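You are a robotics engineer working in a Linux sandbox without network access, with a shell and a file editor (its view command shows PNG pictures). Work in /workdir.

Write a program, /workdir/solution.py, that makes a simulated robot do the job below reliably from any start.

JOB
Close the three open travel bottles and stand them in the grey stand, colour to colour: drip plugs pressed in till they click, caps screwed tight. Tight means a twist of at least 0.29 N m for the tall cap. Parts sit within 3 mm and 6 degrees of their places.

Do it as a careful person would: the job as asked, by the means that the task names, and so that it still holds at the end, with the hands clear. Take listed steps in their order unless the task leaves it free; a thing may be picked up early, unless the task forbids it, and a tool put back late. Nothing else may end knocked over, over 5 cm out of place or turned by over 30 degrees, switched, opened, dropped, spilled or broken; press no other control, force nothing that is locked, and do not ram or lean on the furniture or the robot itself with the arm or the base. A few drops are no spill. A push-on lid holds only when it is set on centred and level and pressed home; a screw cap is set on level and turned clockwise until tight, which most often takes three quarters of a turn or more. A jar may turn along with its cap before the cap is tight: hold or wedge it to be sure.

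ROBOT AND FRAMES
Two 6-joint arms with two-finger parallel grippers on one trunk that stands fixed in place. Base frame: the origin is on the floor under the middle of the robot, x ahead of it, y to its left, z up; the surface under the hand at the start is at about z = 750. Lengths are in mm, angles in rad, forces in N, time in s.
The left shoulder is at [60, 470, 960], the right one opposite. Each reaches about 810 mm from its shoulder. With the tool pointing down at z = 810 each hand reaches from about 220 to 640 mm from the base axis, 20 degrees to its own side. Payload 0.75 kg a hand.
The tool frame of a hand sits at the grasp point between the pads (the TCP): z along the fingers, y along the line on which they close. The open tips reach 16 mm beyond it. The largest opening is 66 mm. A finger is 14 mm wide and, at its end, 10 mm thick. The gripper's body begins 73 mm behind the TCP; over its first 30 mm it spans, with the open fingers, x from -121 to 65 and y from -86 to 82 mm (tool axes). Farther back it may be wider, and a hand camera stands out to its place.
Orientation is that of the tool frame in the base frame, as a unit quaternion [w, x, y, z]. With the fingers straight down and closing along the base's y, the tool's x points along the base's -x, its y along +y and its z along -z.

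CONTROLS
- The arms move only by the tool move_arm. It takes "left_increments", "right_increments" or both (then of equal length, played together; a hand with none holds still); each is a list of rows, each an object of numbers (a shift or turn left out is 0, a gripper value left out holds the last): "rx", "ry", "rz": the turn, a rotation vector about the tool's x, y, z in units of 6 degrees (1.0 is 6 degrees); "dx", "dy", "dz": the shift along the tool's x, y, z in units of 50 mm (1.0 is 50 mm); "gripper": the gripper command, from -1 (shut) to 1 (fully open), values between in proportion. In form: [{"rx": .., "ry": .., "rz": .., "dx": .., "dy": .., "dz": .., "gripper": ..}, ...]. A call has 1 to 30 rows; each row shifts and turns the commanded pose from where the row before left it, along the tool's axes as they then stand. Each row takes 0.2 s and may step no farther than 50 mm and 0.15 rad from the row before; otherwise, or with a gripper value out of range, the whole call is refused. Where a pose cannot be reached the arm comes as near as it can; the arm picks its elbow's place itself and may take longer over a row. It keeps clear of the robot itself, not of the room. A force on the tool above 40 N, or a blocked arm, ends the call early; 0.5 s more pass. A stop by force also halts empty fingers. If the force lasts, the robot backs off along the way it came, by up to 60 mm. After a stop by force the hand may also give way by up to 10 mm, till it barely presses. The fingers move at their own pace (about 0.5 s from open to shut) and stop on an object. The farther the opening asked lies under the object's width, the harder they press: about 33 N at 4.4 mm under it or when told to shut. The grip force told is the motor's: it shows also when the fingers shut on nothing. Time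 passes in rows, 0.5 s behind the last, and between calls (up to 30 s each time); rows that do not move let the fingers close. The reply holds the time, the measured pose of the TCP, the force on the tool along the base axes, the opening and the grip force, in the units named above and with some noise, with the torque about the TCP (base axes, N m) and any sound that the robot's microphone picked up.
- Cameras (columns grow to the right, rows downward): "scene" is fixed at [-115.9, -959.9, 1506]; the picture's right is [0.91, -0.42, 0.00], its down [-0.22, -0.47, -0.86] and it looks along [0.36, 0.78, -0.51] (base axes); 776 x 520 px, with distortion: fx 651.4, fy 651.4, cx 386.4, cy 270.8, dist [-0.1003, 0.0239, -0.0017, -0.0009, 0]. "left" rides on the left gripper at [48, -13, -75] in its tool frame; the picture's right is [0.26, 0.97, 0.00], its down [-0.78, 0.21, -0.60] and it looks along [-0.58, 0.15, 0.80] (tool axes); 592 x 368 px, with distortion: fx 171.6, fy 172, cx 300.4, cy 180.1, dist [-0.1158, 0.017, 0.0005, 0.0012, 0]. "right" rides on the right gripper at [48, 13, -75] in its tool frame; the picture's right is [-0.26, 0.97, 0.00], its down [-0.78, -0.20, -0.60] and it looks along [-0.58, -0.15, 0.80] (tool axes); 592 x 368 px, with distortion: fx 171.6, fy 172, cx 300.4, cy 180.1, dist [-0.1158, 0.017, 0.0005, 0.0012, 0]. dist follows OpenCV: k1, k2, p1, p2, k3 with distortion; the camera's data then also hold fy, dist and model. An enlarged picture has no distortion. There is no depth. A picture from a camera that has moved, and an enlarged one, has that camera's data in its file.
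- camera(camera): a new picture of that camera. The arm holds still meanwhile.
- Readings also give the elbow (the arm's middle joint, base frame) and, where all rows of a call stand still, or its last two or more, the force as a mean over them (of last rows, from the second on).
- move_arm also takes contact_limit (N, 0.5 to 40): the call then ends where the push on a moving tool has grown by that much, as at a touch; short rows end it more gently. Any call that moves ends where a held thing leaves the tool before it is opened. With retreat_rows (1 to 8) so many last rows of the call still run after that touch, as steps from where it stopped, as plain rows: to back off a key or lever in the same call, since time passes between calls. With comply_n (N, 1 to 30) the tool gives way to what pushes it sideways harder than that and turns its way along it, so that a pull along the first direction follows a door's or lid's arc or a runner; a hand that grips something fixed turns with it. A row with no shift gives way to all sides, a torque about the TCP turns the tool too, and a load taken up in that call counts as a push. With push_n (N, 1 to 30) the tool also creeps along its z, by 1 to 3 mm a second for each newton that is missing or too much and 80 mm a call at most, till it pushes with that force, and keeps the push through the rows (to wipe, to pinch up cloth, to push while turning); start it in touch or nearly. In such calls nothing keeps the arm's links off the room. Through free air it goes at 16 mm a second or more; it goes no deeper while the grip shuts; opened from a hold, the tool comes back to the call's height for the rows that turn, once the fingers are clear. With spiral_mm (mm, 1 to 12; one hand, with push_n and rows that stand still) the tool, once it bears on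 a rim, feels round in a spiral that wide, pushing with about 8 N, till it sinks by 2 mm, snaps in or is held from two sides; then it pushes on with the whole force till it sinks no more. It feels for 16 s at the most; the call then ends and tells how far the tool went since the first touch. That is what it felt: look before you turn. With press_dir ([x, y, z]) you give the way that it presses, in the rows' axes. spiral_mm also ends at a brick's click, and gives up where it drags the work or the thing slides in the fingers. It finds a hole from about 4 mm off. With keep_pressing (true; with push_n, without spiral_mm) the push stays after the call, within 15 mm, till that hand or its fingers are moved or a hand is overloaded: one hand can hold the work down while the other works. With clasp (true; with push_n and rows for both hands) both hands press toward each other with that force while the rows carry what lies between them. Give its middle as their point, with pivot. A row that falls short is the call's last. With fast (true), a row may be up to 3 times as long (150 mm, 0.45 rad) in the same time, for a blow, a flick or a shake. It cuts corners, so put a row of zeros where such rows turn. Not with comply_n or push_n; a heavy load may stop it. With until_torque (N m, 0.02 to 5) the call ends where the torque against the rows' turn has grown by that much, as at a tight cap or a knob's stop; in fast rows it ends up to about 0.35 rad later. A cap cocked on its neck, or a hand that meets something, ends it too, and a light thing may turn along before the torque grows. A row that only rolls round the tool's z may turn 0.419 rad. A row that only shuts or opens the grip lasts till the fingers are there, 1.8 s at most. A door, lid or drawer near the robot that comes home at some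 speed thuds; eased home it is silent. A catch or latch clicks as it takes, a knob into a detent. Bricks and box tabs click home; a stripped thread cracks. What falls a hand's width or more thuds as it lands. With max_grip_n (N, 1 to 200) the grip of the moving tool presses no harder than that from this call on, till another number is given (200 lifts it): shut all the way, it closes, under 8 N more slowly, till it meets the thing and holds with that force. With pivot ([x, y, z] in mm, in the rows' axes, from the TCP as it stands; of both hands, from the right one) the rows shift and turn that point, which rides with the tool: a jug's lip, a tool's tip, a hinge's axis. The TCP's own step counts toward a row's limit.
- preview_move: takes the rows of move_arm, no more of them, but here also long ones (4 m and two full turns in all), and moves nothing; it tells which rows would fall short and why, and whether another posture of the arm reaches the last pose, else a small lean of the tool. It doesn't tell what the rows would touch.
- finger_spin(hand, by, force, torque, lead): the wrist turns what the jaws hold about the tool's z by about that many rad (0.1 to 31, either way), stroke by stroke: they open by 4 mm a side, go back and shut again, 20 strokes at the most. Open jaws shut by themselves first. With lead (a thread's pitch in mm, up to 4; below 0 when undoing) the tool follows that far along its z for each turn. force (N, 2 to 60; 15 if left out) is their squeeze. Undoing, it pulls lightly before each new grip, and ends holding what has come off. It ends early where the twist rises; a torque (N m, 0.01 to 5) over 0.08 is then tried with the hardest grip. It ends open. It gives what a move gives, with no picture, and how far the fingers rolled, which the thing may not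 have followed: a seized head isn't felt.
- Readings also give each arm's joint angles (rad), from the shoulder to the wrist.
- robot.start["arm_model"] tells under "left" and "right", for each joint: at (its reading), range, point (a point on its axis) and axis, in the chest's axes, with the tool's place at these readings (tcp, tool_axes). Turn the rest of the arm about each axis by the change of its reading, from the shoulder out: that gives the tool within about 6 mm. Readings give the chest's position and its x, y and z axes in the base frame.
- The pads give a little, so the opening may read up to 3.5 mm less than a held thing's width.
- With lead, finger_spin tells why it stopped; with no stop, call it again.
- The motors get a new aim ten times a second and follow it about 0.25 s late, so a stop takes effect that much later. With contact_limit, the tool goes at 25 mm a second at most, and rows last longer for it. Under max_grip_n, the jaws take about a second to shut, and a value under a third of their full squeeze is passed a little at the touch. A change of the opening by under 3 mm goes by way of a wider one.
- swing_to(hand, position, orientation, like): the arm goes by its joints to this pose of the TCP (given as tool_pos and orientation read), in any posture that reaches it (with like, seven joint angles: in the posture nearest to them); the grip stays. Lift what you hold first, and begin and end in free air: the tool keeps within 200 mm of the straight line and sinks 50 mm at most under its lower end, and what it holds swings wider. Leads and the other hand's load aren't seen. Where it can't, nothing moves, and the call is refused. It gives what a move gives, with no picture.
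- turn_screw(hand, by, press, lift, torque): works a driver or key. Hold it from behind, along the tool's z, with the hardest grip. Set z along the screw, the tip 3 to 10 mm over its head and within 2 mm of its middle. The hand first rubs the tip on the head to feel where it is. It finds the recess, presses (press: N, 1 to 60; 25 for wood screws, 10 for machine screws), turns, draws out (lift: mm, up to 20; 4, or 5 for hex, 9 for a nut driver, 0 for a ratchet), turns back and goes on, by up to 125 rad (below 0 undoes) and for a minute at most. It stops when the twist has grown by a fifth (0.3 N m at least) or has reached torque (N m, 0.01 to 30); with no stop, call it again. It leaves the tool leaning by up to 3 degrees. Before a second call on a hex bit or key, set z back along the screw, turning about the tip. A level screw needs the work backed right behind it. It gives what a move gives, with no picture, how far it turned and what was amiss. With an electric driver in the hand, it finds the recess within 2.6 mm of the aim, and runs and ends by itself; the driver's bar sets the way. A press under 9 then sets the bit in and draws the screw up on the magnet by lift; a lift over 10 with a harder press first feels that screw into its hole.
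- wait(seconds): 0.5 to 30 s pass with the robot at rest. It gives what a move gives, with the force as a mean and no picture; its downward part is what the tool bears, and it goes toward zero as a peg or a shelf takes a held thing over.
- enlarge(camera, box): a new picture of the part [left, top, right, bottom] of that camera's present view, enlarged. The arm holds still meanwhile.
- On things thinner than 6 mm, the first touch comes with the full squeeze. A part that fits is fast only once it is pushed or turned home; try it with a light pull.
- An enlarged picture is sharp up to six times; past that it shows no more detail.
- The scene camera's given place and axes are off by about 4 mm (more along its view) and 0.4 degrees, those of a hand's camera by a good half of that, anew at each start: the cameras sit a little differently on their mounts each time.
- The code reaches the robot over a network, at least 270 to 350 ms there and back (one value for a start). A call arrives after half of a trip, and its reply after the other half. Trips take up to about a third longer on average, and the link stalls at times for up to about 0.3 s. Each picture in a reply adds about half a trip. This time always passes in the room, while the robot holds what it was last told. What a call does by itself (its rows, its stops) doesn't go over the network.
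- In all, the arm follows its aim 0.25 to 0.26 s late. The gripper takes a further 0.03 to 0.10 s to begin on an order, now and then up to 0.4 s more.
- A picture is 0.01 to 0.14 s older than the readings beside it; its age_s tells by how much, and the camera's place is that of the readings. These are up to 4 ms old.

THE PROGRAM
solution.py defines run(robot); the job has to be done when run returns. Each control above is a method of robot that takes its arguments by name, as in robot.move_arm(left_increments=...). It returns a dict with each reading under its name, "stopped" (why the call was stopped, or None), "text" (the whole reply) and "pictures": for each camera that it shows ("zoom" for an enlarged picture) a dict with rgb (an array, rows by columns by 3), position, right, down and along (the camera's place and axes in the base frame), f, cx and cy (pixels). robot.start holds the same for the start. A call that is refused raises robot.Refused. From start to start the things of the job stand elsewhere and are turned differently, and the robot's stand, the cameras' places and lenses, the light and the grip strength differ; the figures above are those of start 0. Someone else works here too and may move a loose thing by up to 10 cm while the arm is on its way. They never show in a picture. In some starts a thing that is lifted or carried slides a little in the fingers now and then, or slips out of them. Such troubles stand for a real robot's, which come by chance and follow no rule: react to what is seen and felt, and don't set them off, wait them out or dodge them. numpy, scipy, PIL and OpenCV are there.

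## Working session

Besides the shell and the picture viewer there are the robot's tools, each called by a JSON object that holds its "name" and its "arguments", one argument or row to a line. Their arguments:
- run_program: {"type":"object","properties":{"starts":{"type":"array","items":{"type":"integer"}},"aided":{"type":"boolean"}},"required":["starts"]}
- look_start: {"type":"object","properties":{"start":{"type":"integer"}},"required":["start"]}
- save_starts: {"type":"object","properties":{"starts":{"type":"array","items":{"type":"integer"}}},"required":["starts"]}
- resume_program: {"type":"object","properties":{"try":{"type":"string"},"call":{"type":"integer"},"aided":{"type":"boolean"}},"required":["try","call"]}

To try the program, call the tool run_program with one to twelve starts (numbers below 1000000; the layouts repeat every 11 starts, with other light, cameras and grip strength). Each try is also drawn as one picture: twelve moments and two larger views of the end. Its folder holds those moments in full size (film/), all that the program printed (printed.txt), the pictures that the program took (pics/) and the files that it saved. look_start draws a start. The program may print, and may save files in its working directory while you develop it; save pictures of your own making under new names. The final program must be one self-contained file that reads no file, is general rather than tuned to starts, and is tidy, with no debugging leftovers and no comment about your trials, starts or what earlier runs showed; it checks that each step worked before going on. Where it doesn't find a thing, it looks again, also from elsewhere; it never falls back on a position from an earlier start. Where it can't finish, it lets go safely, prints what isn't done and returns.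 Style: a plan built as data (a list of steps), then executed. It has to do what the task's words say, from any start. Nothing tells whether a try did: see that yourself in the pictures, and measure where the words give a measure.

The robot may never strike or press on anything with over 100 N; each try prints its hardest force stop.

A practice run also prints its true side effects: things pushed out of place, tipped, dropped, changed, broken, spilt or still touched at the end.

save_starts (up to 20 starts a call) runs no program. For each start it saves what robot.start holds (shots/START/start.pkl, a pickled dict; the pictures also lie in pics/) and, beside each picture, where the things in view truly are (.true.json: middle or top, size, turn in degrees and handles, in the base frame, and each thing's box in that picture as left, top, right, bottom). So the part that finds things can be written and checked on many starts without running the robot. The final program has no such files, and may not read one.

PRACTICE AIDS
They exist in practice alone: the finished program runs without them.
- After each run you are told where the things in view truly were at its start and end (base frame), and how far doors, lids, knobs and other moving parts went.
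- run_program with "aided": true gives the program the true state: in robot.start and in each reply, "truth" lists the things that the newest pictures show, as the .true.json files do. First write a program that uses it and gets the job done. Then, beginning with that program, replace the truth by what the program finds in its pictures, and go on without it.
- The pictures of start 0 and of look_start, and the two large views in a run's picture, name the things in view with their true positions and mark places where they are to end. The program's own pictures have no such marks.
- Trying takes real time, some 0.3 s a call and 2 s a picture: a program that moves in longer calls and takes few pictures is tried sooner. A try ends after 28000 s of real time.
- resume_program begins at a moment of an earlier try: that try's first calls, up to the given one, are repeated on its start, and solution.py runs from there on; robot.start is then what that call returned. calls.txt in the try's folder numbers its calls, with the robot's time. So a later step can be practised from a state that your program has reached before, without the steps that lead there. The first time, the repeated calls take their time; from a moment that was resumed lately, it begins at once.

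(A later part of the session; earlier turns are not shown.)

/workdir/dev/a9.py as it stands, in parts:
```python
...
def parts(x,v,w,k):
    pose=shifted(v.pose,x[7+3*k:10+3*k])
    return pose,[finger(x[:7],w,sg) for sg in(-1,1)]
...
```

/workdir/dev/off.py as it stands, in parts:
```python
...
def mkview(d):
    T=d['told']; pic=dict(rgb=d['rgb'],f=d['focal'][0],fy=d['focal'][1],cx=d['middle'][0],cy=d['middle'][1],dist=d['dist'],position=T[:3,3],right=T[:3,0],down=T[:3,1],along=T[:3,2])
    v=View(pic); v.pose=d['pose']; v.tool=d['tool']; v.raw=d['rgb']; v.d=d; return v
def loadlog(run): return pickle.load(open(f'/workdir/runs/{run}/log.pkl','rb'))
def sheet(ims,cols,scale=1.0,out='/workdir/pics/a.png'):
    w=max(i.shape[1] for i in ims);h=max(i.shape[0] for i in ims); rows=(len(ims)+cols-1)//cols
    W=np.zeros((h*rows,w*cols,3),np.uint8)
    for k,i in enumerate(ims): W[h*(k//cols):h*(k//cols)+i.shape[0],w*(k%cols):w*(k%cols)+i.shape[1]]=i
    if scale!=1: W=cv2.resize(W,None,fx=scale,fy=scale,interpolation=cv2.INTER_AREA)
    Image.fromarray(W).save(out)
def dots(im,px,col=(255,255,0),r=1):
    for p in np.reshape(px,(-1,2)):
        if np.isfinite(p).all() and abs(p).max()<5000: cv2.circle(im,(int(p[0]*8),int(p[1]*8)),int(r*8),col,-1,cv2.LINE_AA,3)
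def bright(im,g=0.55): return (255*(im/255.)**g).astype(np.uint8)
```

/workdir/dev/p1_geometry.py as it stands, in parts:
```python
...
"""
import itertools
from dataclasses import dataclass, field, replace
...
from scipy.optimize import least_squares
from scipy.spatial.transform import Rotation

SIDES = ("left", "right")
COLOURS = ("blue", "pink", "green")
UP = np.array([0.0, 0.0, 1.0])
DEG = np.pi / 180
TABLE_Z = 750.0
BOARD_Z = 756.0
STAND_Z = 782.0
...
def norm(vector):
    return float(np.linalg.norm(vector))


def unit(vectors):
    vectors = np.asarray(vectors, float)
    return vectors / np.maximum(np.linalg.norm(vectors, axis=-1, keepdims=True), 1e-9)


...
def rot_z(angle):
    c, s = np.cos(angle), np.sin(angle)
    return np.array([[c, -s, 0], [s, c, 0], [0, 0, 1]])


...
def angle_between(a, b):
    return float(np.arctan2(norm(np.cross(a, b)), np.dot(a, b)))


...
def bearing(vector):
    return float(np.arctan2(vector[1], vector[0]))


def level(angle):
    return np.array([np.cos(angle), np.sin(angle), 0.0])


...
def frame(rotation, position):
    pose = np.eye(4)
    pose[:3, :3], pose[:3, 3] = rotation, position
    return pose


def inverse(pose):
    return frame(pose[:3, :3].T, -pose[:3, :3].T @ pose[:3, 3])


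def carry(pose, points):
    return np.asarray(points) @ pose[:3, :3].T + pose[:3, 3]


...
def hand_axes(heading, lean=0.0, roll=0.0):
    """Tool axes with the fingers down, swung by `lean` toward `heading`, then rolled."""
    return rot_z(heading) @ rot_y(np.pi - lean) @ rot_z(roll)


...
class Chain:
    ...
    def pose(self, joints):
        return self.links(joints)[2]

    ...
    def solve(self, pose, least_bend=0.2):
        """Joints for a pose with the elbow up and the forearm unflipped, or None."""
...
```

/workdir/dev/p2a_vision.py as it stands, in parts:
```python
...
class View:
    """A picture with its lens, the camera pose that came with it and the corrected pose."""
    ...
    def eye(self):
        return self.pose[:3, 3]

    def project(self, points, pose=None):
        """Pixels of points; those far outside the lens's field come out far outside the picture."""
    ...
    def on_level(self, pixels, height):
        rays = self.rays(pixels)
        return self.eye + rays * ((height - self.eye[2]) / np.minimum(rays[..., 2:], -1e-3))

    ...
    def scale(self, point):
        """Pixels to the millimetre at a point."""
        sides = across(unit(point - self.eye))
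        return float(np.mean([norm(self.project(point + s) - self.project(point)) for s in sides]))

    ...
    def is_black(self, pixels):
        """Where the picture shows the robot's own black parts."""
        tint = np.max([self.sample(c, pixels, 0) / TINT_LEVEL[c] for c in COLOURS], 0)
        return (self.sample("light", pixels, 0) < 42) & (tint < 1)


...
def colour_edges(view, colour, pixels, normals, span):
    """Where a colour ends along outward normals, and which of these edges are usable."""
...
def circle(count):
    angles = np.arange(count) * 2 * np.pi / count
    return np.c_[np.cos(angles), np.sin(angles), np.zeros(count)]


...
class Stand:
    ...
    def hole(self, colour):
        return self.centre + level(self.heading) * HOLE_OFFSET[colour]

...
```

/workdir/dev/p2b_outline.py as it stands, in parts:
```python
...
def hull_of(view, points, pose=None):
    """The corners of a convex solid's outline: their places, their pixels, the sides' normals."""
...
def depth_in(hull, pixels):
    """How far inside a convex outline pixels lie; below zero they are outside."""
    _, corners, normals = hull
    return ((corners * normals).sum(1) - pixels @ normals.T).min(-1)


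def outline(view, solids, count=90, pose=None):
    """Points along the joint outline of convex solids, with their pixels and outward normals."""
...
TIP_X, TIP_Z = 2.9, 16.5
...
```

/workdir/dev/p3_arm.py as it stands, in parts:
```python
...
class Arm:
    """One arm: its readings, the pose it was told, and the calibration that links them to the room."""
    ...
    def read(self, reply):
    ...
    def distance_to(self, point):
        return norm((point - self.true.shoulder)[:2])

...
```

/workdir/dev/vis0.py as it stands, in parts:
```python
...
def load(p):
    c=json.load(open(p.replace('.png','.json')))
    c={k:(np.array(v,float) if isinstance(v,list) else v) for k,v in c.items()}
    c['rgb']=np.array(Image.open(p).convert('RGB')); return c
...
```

```bash
cd /workdir/dev; cat > a12.py <<'E'
exec(open('off.py').read())
L=loadlog('008_start1')
def ringpts(prof,c): return np.concatenate([circle(48)*r+[0,0,z] for z,r in prof])+c
def fitprof(items,colour,make,x0,sig):
    x=np.r_[x0,np.zeros(3*len(items))]; n=len(x0); ims=[]
    for slack in (3,2,1.5,1,0.7,0.5,0.5):
        data=[]
        for i,(v,c) in enumerate(items):
            sol=[ringpts(p,c+x[n+3*i:n+3*i+3]) for p in make(x[:n])]
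            pts,px,nr=outline(v,sol,200); e,ok=colour_edges(v,colour,px,nr,max(2,slack*v.scale(c)))
            ok&=~v.is_black(e+3*nr)
            data.append(e[ok])
        def res(y):
            out=[]
            for i,(v,c) in enumerate(items):
                hs=[hull_of(v,ringpts(p,c+y[n+3*i:n+3*i+3])) for p in make(y[:n])]
                out.append(np.max([depth_in(h,data[i]) for h in hs],0))
            return np.r_[np.concatenate(out),(y[:n]-x0)/sig,y[n:]/np.tile([1.5,1.5,0.5],len(items))]
        f=least_squares(res,x,loss='soft_l1',f_scale=0.5,diff_step=None,x_scale=1.0); x=f.x
    print(x,np.median(abs(f.fun)))
    for i,(v,c) in enumerate(items):
        im=v.raw.copy(); dots(im,outline(v,[ringpts(p,c+x[n+3*i:n+3*i+3]) for p in make(x[:n])],100)[1]); ims.append(im)
    return ims
V=lambda tag,k=0: mkview([d for d in L if d['tag']==tag][k])
A=np.array
ims=fitprof([(V('close_plug'),A([330,-152,756.])),(V('plugged'),A([398,-110,846.]))],'green',
  lambda x:[[(0,x[0]-x[8]),(1.5,x[0]),(x[1],x[0])],[(x[1],x[2]),(x[3],x[2])],[(x[3],x[4]),(x[5],x[4]),(x[6],x[7])]],A([8,8,11,10,6,18,23,2.5,0.3]),A([2,1,.3,1,1,2,.3,1,1]))
ims+=fitprof([(V('close_cap'),A([313,-300,756.])),(V('pre',2),A([313,-300,756.]))],'pink',lambda x:[[(0,x[0]),(x[1]-x[2],x[0]),(x[1],x[0]-x[2])]],A([14.5,33,1]),A([.3,.3,1]))
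sheet(ims,2,1)
E
python3 a12.py
```

```text
[ 9.07  8.21 11.15  9.46  6.34 18.65 23.1   2.52  0.98  0.72 -0.18  0.16  0.36 -0.31  0.01] 0.19659538814744337
[14.53 33.03  1.84  0.69 -0.07  0.41  0.44 -0.05 -0.14] 0.45535253915369367
```

View /workdir/pics/a.png

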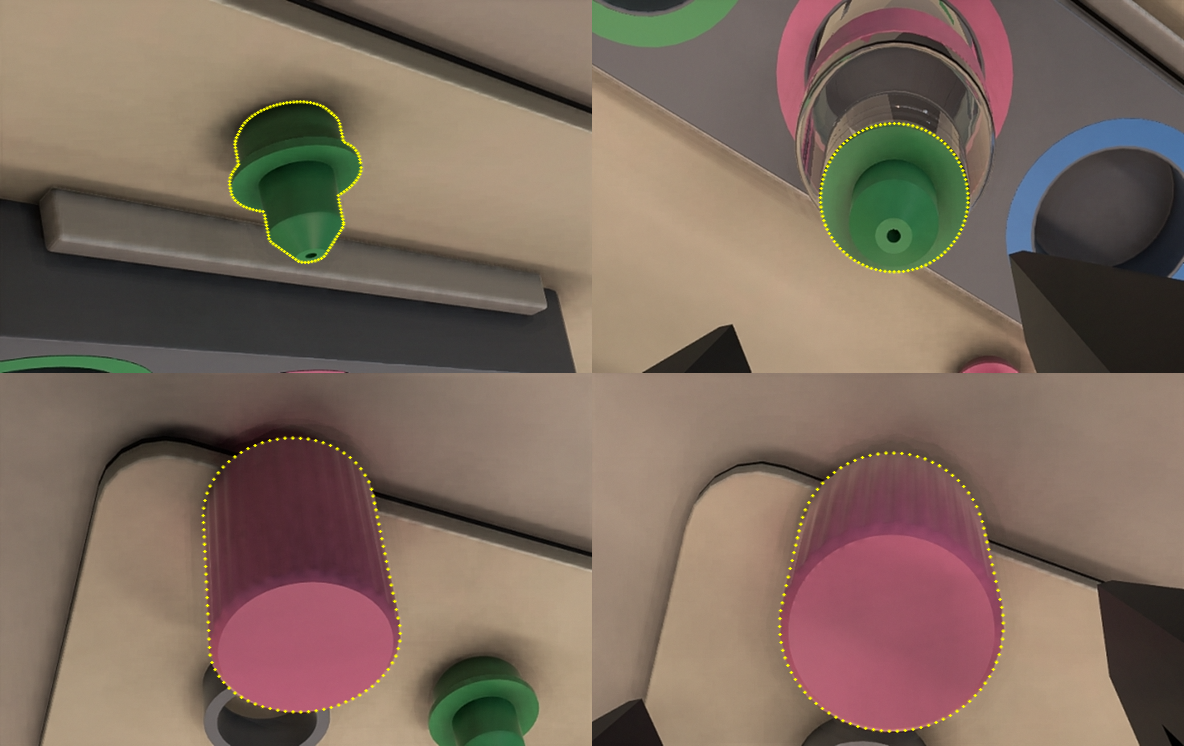

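```bash
cd /workdir/dev; cat > a13.py <<'E'
exec(open('off.py').read())
L=loadlog('008_start1')
V=lambda tag,k=0: mkview([d for d in L if d['tag']==tag][k])
A=np.array
items=[(V('close_banded',0),A([437,-260,756.])),(V('close_banded',1),A([437,-260,756.])),(V('pre',0),A([437,-260,756.])),(V('mouth'),A([399,-110,762.]))]
def band(v,c,z0,z1,r):
    toward=bearing(v.eye-c); d=norm((v.eye-c)[:2]); half=np.arccos(min(r/d,1))
    ang=toward+np.linspace(-1,1,31)*half*0.92; ring=np.c_[np.cos(ang),np.sin(ang),0*ang]*r+c
    zs=np.linspace(z0+2,z1-2,10)
    segs=[ring+[0,0,z0],ring+[0,0,z1]]+[c+level(toward+s*half)*r+np.outer(zs,UP) for s in(-1,1)]
    outs=[-UP,UP]+[level(toward+s*half) for s in(-1,1)]
    P=[];N=[]
    for s,o in zip(segs,outs):
        px=v.project(s); t=np.gradient(px,axis=0); n=unit(t[:,::-1]*[1,-1]); n*=np.sign(((v.project(s+.1*o)-px)*n).sum(1))[:,None]; P.append(px);N.append(n)
    return np.concatenate(P),np.concatenate(N)
x=np.r_[44,66,17.6,np.zeros(2)]
for slack in (5,3,2,1,1,.7):
    data=[]
    for k,(v,c) in enumerate(items[:3]):
        px,n=band(v,c+[x[3],x[4],0],*x[:3]); e,ok=colour_edges(v,'pink',px,n,max(2,slack*v.scale(c+[0,0,55]))); data.append((e,n,ok))
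    def res(y): return np.concatenate([((band(v,c+[y[3],y[4],0],*y[:3])[0]-e)*n).sum(1)[ok] for (v,c),(e,n,ok) in zip(items,data)])
    f=least_squares(res,x,loss='soft_l1',f_scale=.5); x=f.x
print(x,np.median(abs(f.fun)),[d[2].mean() for d in data])
ims=[]
for v,c in items:
    im=v.raw.copy(); c=c+[x[3],x[4],0]; dots(im,band(v,c,*x[:3])[0]); 
    for z,r,col in ((92,11,(255,0,0)),(92,9.3,(0,0,255)),(78,11,(0,255,255)),(70,17.5,(0,255,0)),(0,17.5,(0,255,0))): dots(im,v.project(circle(24)*r+c+[0,0,z]),col)
    ims.append(im)
sheet(ims,2,1.2)
E
python3 a13.py
```

```text
[40.74 62.88 17.22 -0.79 -0.32] 0.69691857915211 [np.float64(0.6097560975609756), np.float64(0.7195121951219512), np.float64(0.9024390243902439)]
```

View /workdir/pics/a.png

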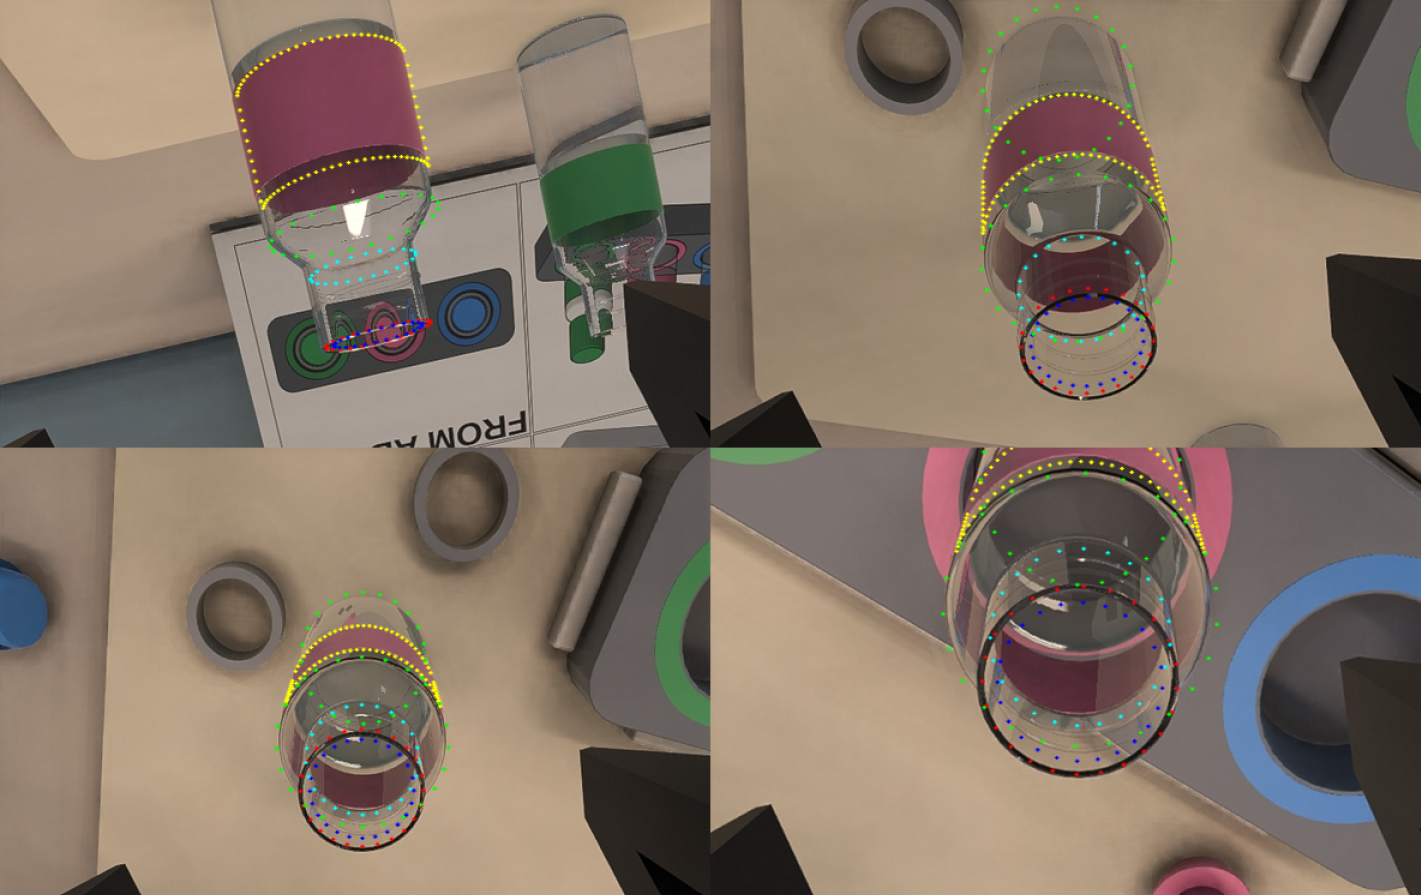

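```bash
cd /workdir/dev; cat > a14.py <<'E'
exec(open('off.py').read())
L=loadlog('008_start1')
v=mkview([d for d in L if d['tag']=='calright'][0]); 
c=np.array([398,-111.])
def ortho(v,z,c,R=260,res=0.8):
    t=np.arange(-R,R,res); g=np.stack(np.meshgrid(c[0]+t,c[1]+t,[z]),-1)[:,:,0]
    im=cv2.remap(v.raw,v.project(g).astype(np.float32),None,cv2.INTER_LINEAR); im=bright(im,.7).copy()
    for k in range(-R//20*20,R,20):
        p=int((k+R)/res); col=(255,255,0) if k%100==0 else (120,120,60)
        im[p,::4]=col; im[::4,p]=col
    return im
ims=[]
v1=mkview([d for d in L if d['tag']=='pre'][0]); v2=mkview([d for d in L if d['tag']=='calright'][3])
sheet([ortho(v,766,c,200,0.6),ortho(v1,766,c,200,0.6)],2)
import glob
for s in range(11):
    th={}
    for s2 in (s,s+11):
      for f in glob.glob(f'../shots/{s2}/pics/*.true.json'):
        for t in json.load(open(f))['things']: th[t['name']]=t
    if 'bottle leaflet' in th and 'bottle board' in th:
        l=th['bottle leaflet']; b=np.array(th['bottle board']['centre'])+[-35,10,0]; R=rot_z(l['yaw']*DEG)
        print(s,[ (np.array(l['centre'])+R@[x,-l['size'][1]/2,0]-b)[:2] for x in(-210,210)])
E
python3 a14.py
```

```text
0 [array([267.5, 179. ]), array([ 267.5, -241. ])]
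5 [array([295.38, 317.22]), array([ 266.09, -101.76])]
8 [array([227.84,  78.32]), array([ 293.54, -336.51])]
```

View /workdir/pics/a.png

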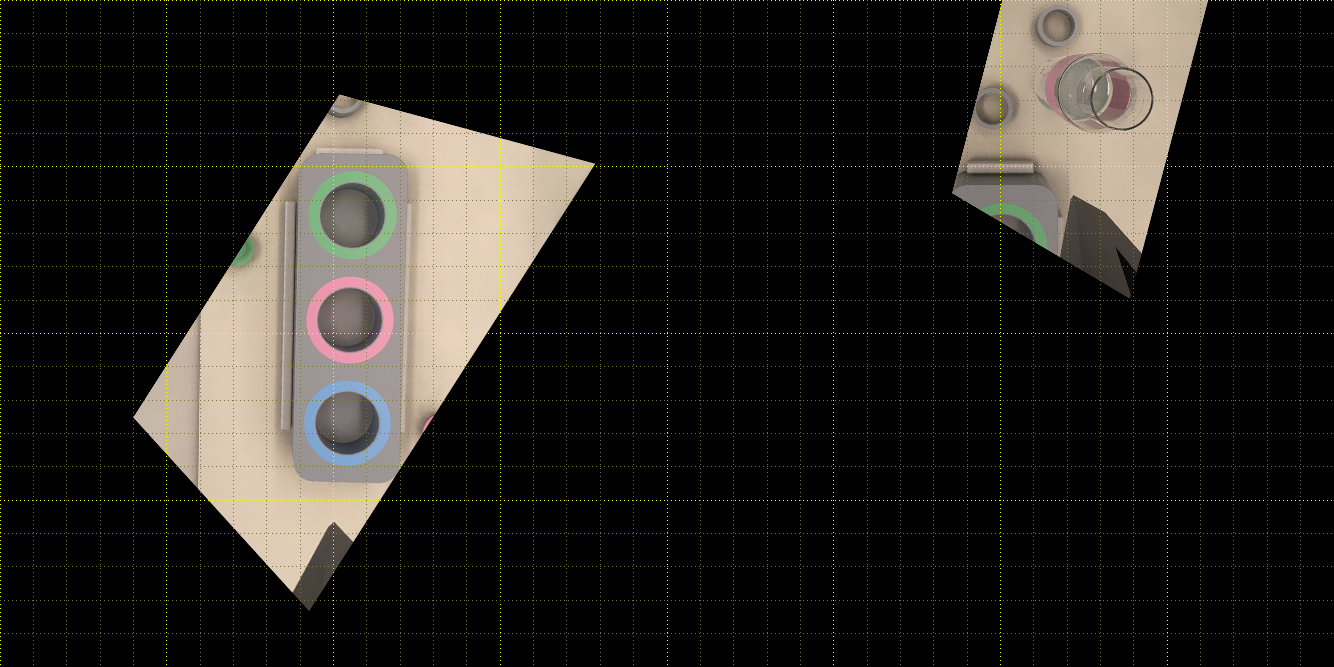

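```bash
cd /workdir/dev; cat > a15.py <<'E'
exec(open('off.py').read())
s=pickle.load(open('../shots/0/start.pkl','rb')); v=View(s['pictures']['scene'])
print(v.on_level(np.array([[427.5,355],[419,376],[461,365.5],[385,293],[399,308],[412,324]]),766)-[348,-11,0],v.on_level(np.array([[385,293],[399,308],[412,324]]),782)-[348,-11,0])
E
python3 a15.py
sed -i 's/^import itertools$/import itertools\nfrom dataclasses import dataclass, field, replace\nfrom functools import lru_cache/; 0,/^from dataclasses import dataclass, field, replace$/b; /^from dataclasses import dataclass, field, replace$/d' p1_geometry.py
sed -i 's/^from scipy.spatial.transform import Rotation/from scipy.spatial import ConvexHull\nfrom scipy.spatial.transform import Rotation/' p1_geometry.py; head -20 p1_geometry.py
cat > p2c_shapes.py <<'E'


# ---------------------------------------------------------------- shapes of the parts and the hands

# Each part is a stack of convex pieces, given by heights over its foot and radii.
PROFILES = {
    "bottle": (((0, 17.5), (68, 17.5), (78, 11.3)), ((78, 11.3), (92, 11.3))),
    "plug": (((0, 8.2), (1, 9.1), (8.2, 9.1)), ((8.2, 11.1), (9.5, 11.1)),
             ((9.5, 6.3), (18.6, 6.3), (23, 2.5))),
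    "cap": (((0, 14.5), (31.3, 14.5), (33, 12.8)),),
}
BAND = (40.5, 61.5, 17.4)
MOUTH = (92.0, 10.9)
HOLE_FLOOR_Z = 762.0
SEAT_HEIGHT = {"plug": 83.8, "cap": 81.0}


@lru_cache(None)
def solids_of(kind, count=36):
    return [np.concatenate([circle(count) * radius + UP * height for height, radius in piece])
            for piece in PROFILES[kind]]


@dataclass(eq=False)
class Part:
    kind: str
    colour: str
    pose: np.ndarray

    def __str__(self):
        return f"the {self.colour} {self.kind}"

    @property
    def length(self):
        return PROFILES[self.kind][-1][-1][0]

    @property
    def foot(self):
        return self.pose[:3, 3]

    @property
    def axis(self):
        return self.pose[:3, 2]

    @property
    def middle(self):
        return self.foot + self.axis * self.length / 2

    @property
    def tilt(self):
        return angle_between(self.axis, UP)

    def points(self):
        return carry(self.pose, np.concatenate(solids_of(self.kind, 12)))

    def distance(self, points):
        offset = points - self.foot
        height = offset @ self.axis
        radius = np.sqrt(np.maximum((offset ** 2).sum(1) - height ** 2, 0))
        return np.min([beyond(radius - max(r for _, r in piece),
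                              np.maximum(piece[0][0] - height, height - piece[-1][0]))
                       for piece in PROFILES[self.kind]], 0)


def upright(foot):
    return frame(np.eye(3), foot)


def beyond(*excesses):
    """Distance from a box or a cylinder, from how far a point lies beyond each of its bounds."""
    excesses = np.array(excesses)
    return np.sqrt((np.maximum(excesses, 0) ** 2).sum(0)) + np.minimum(excesses.max(0), 0)


def block(xs, ys, zs):
    return np.array(list(itertools.product(xs, ys, zs)), float)


def skin_of(corners, spacing):
    """Points all over the surface of a convex solid."""
    hull = ConvexHull(corners)
    points = [corners]
    for a, b, c in corners[hull.simplices]:
        count = int(max(norm(b - a), norm(c - a), norm(c - b)) / spacing * 2) + 1
        points.append([a + (b - a) * i / count + (c - a) * j / count
                       for i in range(count + 1) for j in range(count + 1 - i)])
    points = np.concatenate(points)
    first = np.unique(np.round(points / spacing), axis=0, return_index=True)[1]
    return np.r_[corners, points[first]]


@lru_cache(None)
class Hand:
    """The shape of a gripper at one opening, in the tool's frame."""

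    FINGER = ((TIP_Z, 5.2, 2.5), (-20, 17.5, 18), (-50, 26, 28), (-73, 26, 36))
    CAMERA_BOX = ((-102, -88), (-121, -103), (-114, -118), (-72, -140), (-30, -140), (-30, -100))

    def __init__(self, side, opening):
        eye_y = -13 if side == "left" else 13
        fingers = [np.array([[TIP_X + x * breadth, way * (opening / 2 + y), z]
                             for z, breadth, thickness in self.FINGER
                             for x in (-1, 1) for y in (0, thickness)]) for way in (-1, 1)]
        body = [block((-32, 32), (-84, 82), (-73, -110)),
                np.r_[circle(8) * 14 + [52, eye_y, -76], circle(8) * 14 + [52, eye_y, -90],
                      [[52, eye_y, -68]], block([30], (eye_y - 8, eye_y + 8), (-80, -105))],
                np.array([[x, y, z] for x, z in self.CAMERA_BOX for y in (-26, 26)], float),
                np.r_[circle(8) * 35 - UP * 110, circle(8) * 35 - UP * 225]]
        self.faces = [np.unique(ConvexHull(piece).equations.round(4), axis=0) for piece in fingers + body]
        self.skin = np.concatenate([skin_of(piece, 8.0) for piece in fingers]
                                   + [skin_of(piece, 14.0) for piece in body])

    def distance(self, pose, points):
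        local = carry(inverse(pose), points)
        return np.min([(local @ face[:, :3].T + face[:, 3]).max(1) for face in self.faces], 0)


# ---------------------------------------------------------------- the room

class Room:
    """What is known to stand on the table. Boxes are given along and across the stand."""

    BOARD = ((-220, 200), (-160, 90), BOARD_Z)
    BOXES = (BOARD, ((-95, 95), (-31, 31), STAND_Z), ((-104, 104), (-40, 40), 767.0),
             ((-1000, -400), (-400, 150), 875.0), ((400, 1000), (-400, 150), 790.0))
    RING_HOLDERS = ((-136, 4), (-184, -34), (-184, 30))
    LEAFLET_GAP, LEAFLET_SLOPE = 228.0, 0.35

    def __init__(self, stand):
        self.stand = stand
        self.parts = {}

    def level_at(self, point):
        along, sideways, _ = self.stand.local(point)
        (a0, a1), (s0, s1), top = self.BOARD
        return top if a0 < along < a1 and s0 < sideways < s1 else TABLE_Z

    def clearance(self, points, ignore=()):
        """The least distance of the points from everything but the ignored parts."""
        along, sideways, _ = self.stand.local(points).T
        z = points[:, 2]
        reach = max([self.LEAFLET_GAP] + [35 - self.stand.local(p.middle)[1] for p in self.parts.values()])
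        least = min(z.min() - TABLE_Z, (reach + self.LEAFLET_SLOPE * (z - TABLE_Z) + sideways).min())
        low = z < 905
        if not low.any():
            return min(least, 25.0)
        points, along, sideways, z = points[low], along[low], sideways[low], z[low]
        for (a0, a1), (s0, s1), top in self.BOXES:
            if z.min() < top + 25:
                least = min(least, beyond(np.maximum(a0 - along, along - a1),
                                          np.maximum(s0 - sideways, sideways - s1), z - top).min())
        if z.min() < 780:
            for a, s in self.RING_HOLDERS:
                least = min(least, beyond(np.hypot(along - a, sideways - s) - 13, z - 766).min())
        lower, upper = points.min(0), points.max(0)
        for part in self.parts.values():
            if part not in ignore and (np.maximum(lower - part.middle, part.middle - upper) < 72).all():
                least = min(least, part.distance(points).min())
        return min(least, 25.0)
E
cat > b1.py <<'E'
exec(open('off.py').read())
class Fake: pass
r=Fake(); r.start=pickle.load(open('../shots/0/start.pkl','rb')); arms={s:Arm(r,s) for s in SIDES}
print(len(Hand('left',46).skin))
def grasp(h,bite,lean,flip,x=TIP_X):
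    R=hand_axes(0,lean,np.pi*flip); return frame(R,UP*h-R@[x,0,TIP_Z-bite])
for c in ((348,-11),(398,-111),(398,-61),(448,-111),(398,89),(398,139),(448,-61),(398,-11),(398,39)):
  st=Stand(np.array([*c,STAND_Z]),np.pi/2)
  for col in COLOURS:
    out=[]
    for full in (1,0):
      best=(-99,)
      for w,h in (SIDES,SIDES[::-1]):
        room=Room(st); W,H=arms[w],arms[h]
        for k in COLOURS:
            if full or k==col or H.distance_to(st.hole(k))>H.distance_to(st.hole(col)):
                f=st.hole(k)-UP*20; room.parts['b'+k]=Part('bottle',k,upright(f)); room.parts['c'+k]=Part('cap',k,upright(f+UP*81))
        f=st.hole(col)-UP*20; hs=[]; ws=[]
        for hd in range(-70,71,10):
            for lean,hh in ((66,36),(70,36),(74,42)):
                p=frame(rot_z(hd*DEG),f)@grasp(hh,13,lean*DEG,0); q=H.true.solve(p)
                if q is None or abs(q[4])<0.2 and abs(q[3])>.5: continue
                cl=room.clearance(carry(p,Hand(h,46).skin))
                if cl>3: hs.append((hd,lean,p,cl))
        for lean in (0,10,20,30):
            for flip in (0,1) if lean else (0,):
                for az in range(-180,180,20):
                    ps=[frame(rot_z((az+d)*DEG),f+UP*81)@grasp(23,7,lean*DEG,flip,0) for d in(-40,-20,0,20,40)]
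                    qs=[W.true.solve(p,0.35) for p in ps]
                    if any(q is None for q in qs) or abs(np.diff(qs,axis=0)).max()>1: continue
                    pts=np.concatenate([carry(p,Hand(w,40).skin) for p in ps]); cl=room.clearance(pts)
                    if cl>3: ws.append((lean,flip,az,pts))
        for hd,hl,p,cl in hs:
            for lean,flip,az,pts in ws:
                d=Hand(h,35).distance(p,pts[pts[:,2]<990]).min(); sc=min(d,18)-lean*.2
                if sc>best[0]: best=(sc,w[0],'hold',hd,hl,round(cl),'work',lean,flip,az,'gap',round(d))
      out.append(best[1:])
    print(c,col,*out,flush=True)
E
time timeout 560 python3 b1.py
```

```text
[[  -4.71 -131.16  766.  ]
 [ -45.59 -177.01  766.  ]
 [  35.46 -183.05  766.  ]
 [  11.6    90.01  766.  ]
 [  14.04   27.61  766.  ]
 [  13.05  -32.81  766.  ]] [[  1.31  67.55 782.  ]
 [  3.71   6.5  782.  ]
 [  2.74 -52.62 782.  ]]
"""Close three travel bottles (drip plug, then screw cap) and stand them in their stand.

Lengths are in mm, angles in rad and poses are 4 x 4 matrices, unless a name says otherwise.
"""
import itertools
from dataclasses import dataclass, field, replace
from functools import lru_cache
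from dataclasses import dataclass, field, replace

import cv2
import numpy as np
from scipy.ndimage import map_coordinates
from scipy.optimize import least_squares
from scipy.spatial import ConvexHull
from scipy.spatial.transform import Rotation

SIDES = ("left", "right")
COLOURS = ("blue", "pink", "green")
UP = np.array([0.0, 0.0, 1.0])
DEG = np.pi / 180
1012
(348, -11) blue ('l', 'hold', 0, 74, 6, 'work', 20, 0, -180, 'gap', 25) ('l', 'hold', 0, 74, 6, 'work', 20, 0, -180, 'gap', 25)
(348, -11) pink ('r', 'hold', 0, 74, 6, 'work', 10, 0, -180, 'gap', 15) ('l', 'hold', 50, 74, 6, 'work', 20, 0, -120, 'gap', 20)
(348, -11) green ('r', 'hold', 0, 74, 6, 'work', 20, 0, -180, 'gap', 25) ('r', 'hold', -60, 74, 6, 'work', 20, 0, 120, 'gap', 25)
(398, -111) blue ('r', 'hold', -70, 74, 6, 'work', 20, 0, 100, 'gap', 20) ('r', 'hold', -70, 74, 6, 'work', 20, 0, 100, 'gap', 20)
(398, -111) pink () ('r', 'hold', -60, 74, 6, 'work', 20, 0, 120, 'gap', 25)
(398, -111) green () ('r', 'hold', -60, 74, 6, 'work', 20, 0, 120, 'gap', 25)
(398, -61) blue ('r', 'hold', -70, 74, 6, 'work', 20, 0, 100, 'gap', 20) ('r', 'hold', -70, 74, 6, 'work', 20, 0, 100, 'gap', 20)
(398, -61) pink ('r', 'hold', 0, 74, 6, 'work', 10, 0, -180, 'gap', 15) ('r', 'hold', -60, 74, 6, 'work', 20, 0, 120, 'gap', 25)
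(398, -61) green () ('r', 'hold', -60, 74, 6, 'work', 20, 0, 120, 'gap', 25)
(448, -111) blue ('r', 'hold', -70, 74, 6, 'work', 20, 0, 100, 'gap', 20) ('r', 'hold', -70, 74, 6, 'work', 20, 0, 100, 'gap', 20)
(448, -111) pink () ('r', 'hold', -60, 74, 6, 'work', 20, 0, 120, 'gap', 25)
(448, -111) green () ('r', 'hold', -60, 74, 6, 'work', 20, 0, 120, 'gap', 25)
(398, 89) blue () ('l', 'hold', 30, 74, 6, 'work', 20, 0, -160, 'gap', 20)
(398, 89) pink () ('l', 'hold', 10, 74, 6, 'work', 20, 0, -180, 'gap', 20)
(398, 89) green ('l', 'hold', 50, 74, 6, 'work', 20, 0, -120, 'gap', 20) ('l', 'hold', 50, 74, 6, 'work', 20, 0, -120, 'gap', 20)
(398, 139) blue () ('l', 'hold', 60, 74, 6, 'work', 20, 0, -120, 'gap', 25)
(398, 139) pink () ('l', 'hold', 30, 74, 6, 'work', 20, 0, -160, 'gap', 20)
(398, 139) green ('l', 'hold', 10, 74, 6, 'work', 20, 0, -180, 'gap', 20) ('l', 'hold', 10, 74, 6, 'work', 20, 0, -180, 'gap', 20)
(448, -61) blue ('r', 'hold', -70, 70, 6, 'work', 20, 0, 80, 'gap', 5) ('r', 'hold', -70, 70, 6, 'work', 20, 0, 80, 'gap', 5)
(448, -61) pink () ('r', 'hold', -60, 74, 6, 'work', 10, 0, 120, 'gap', 15)
(448, -61) green () ('r', 'hold', -60, 74, 6, 'work', 20, 0, 120, 'gap', 25)
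(398, -11) blue ('l', 'hold', 0, 74, 6, 'work', 10, 0, -180, 'gap', 15) ('l', 'hold', 30, 74, 6, 'work', 20, 0, -140, 'gap', 20)
(398, -11) pink ('r', 'hold', 0, 74, 6, 'work', 0, 0, -180, 'gap', 3) ('r', 'hold', -60, 74, 6, 'work', 10, 0, 120, 'gap', 15)
(398, -11) green ('r', 'hold', 0, 70, 6, 'work', 10, 0, -180, 'gap', 9) ('r', 'hold', -60, 74, 6, 'work', 20, 0, 120, 'gap', 25)
(398, 39) blue () ('l', 'hold', 10, 74, 6, 'work', 20, 0, -160, 'gap', 20)
(398, 39) pink ('l', 'hold', 0, 74, 6, 'work', 10, 0, -180, 'gap', 15) ('l', 'hold', 50, 74, 6, 'work', 20, 0, -120, 'gap', 20)
(398, 39) green ('r', 'hold', 0, 74, 6, 'work', 0, 0, -180, 'gap', 3) ('r', 'hold', -60, 74, 6, 'work', 20, 0, 120, 'gap', 25)
real	3m57.867s
user	3m54.496s
sys	0m0.562s
```

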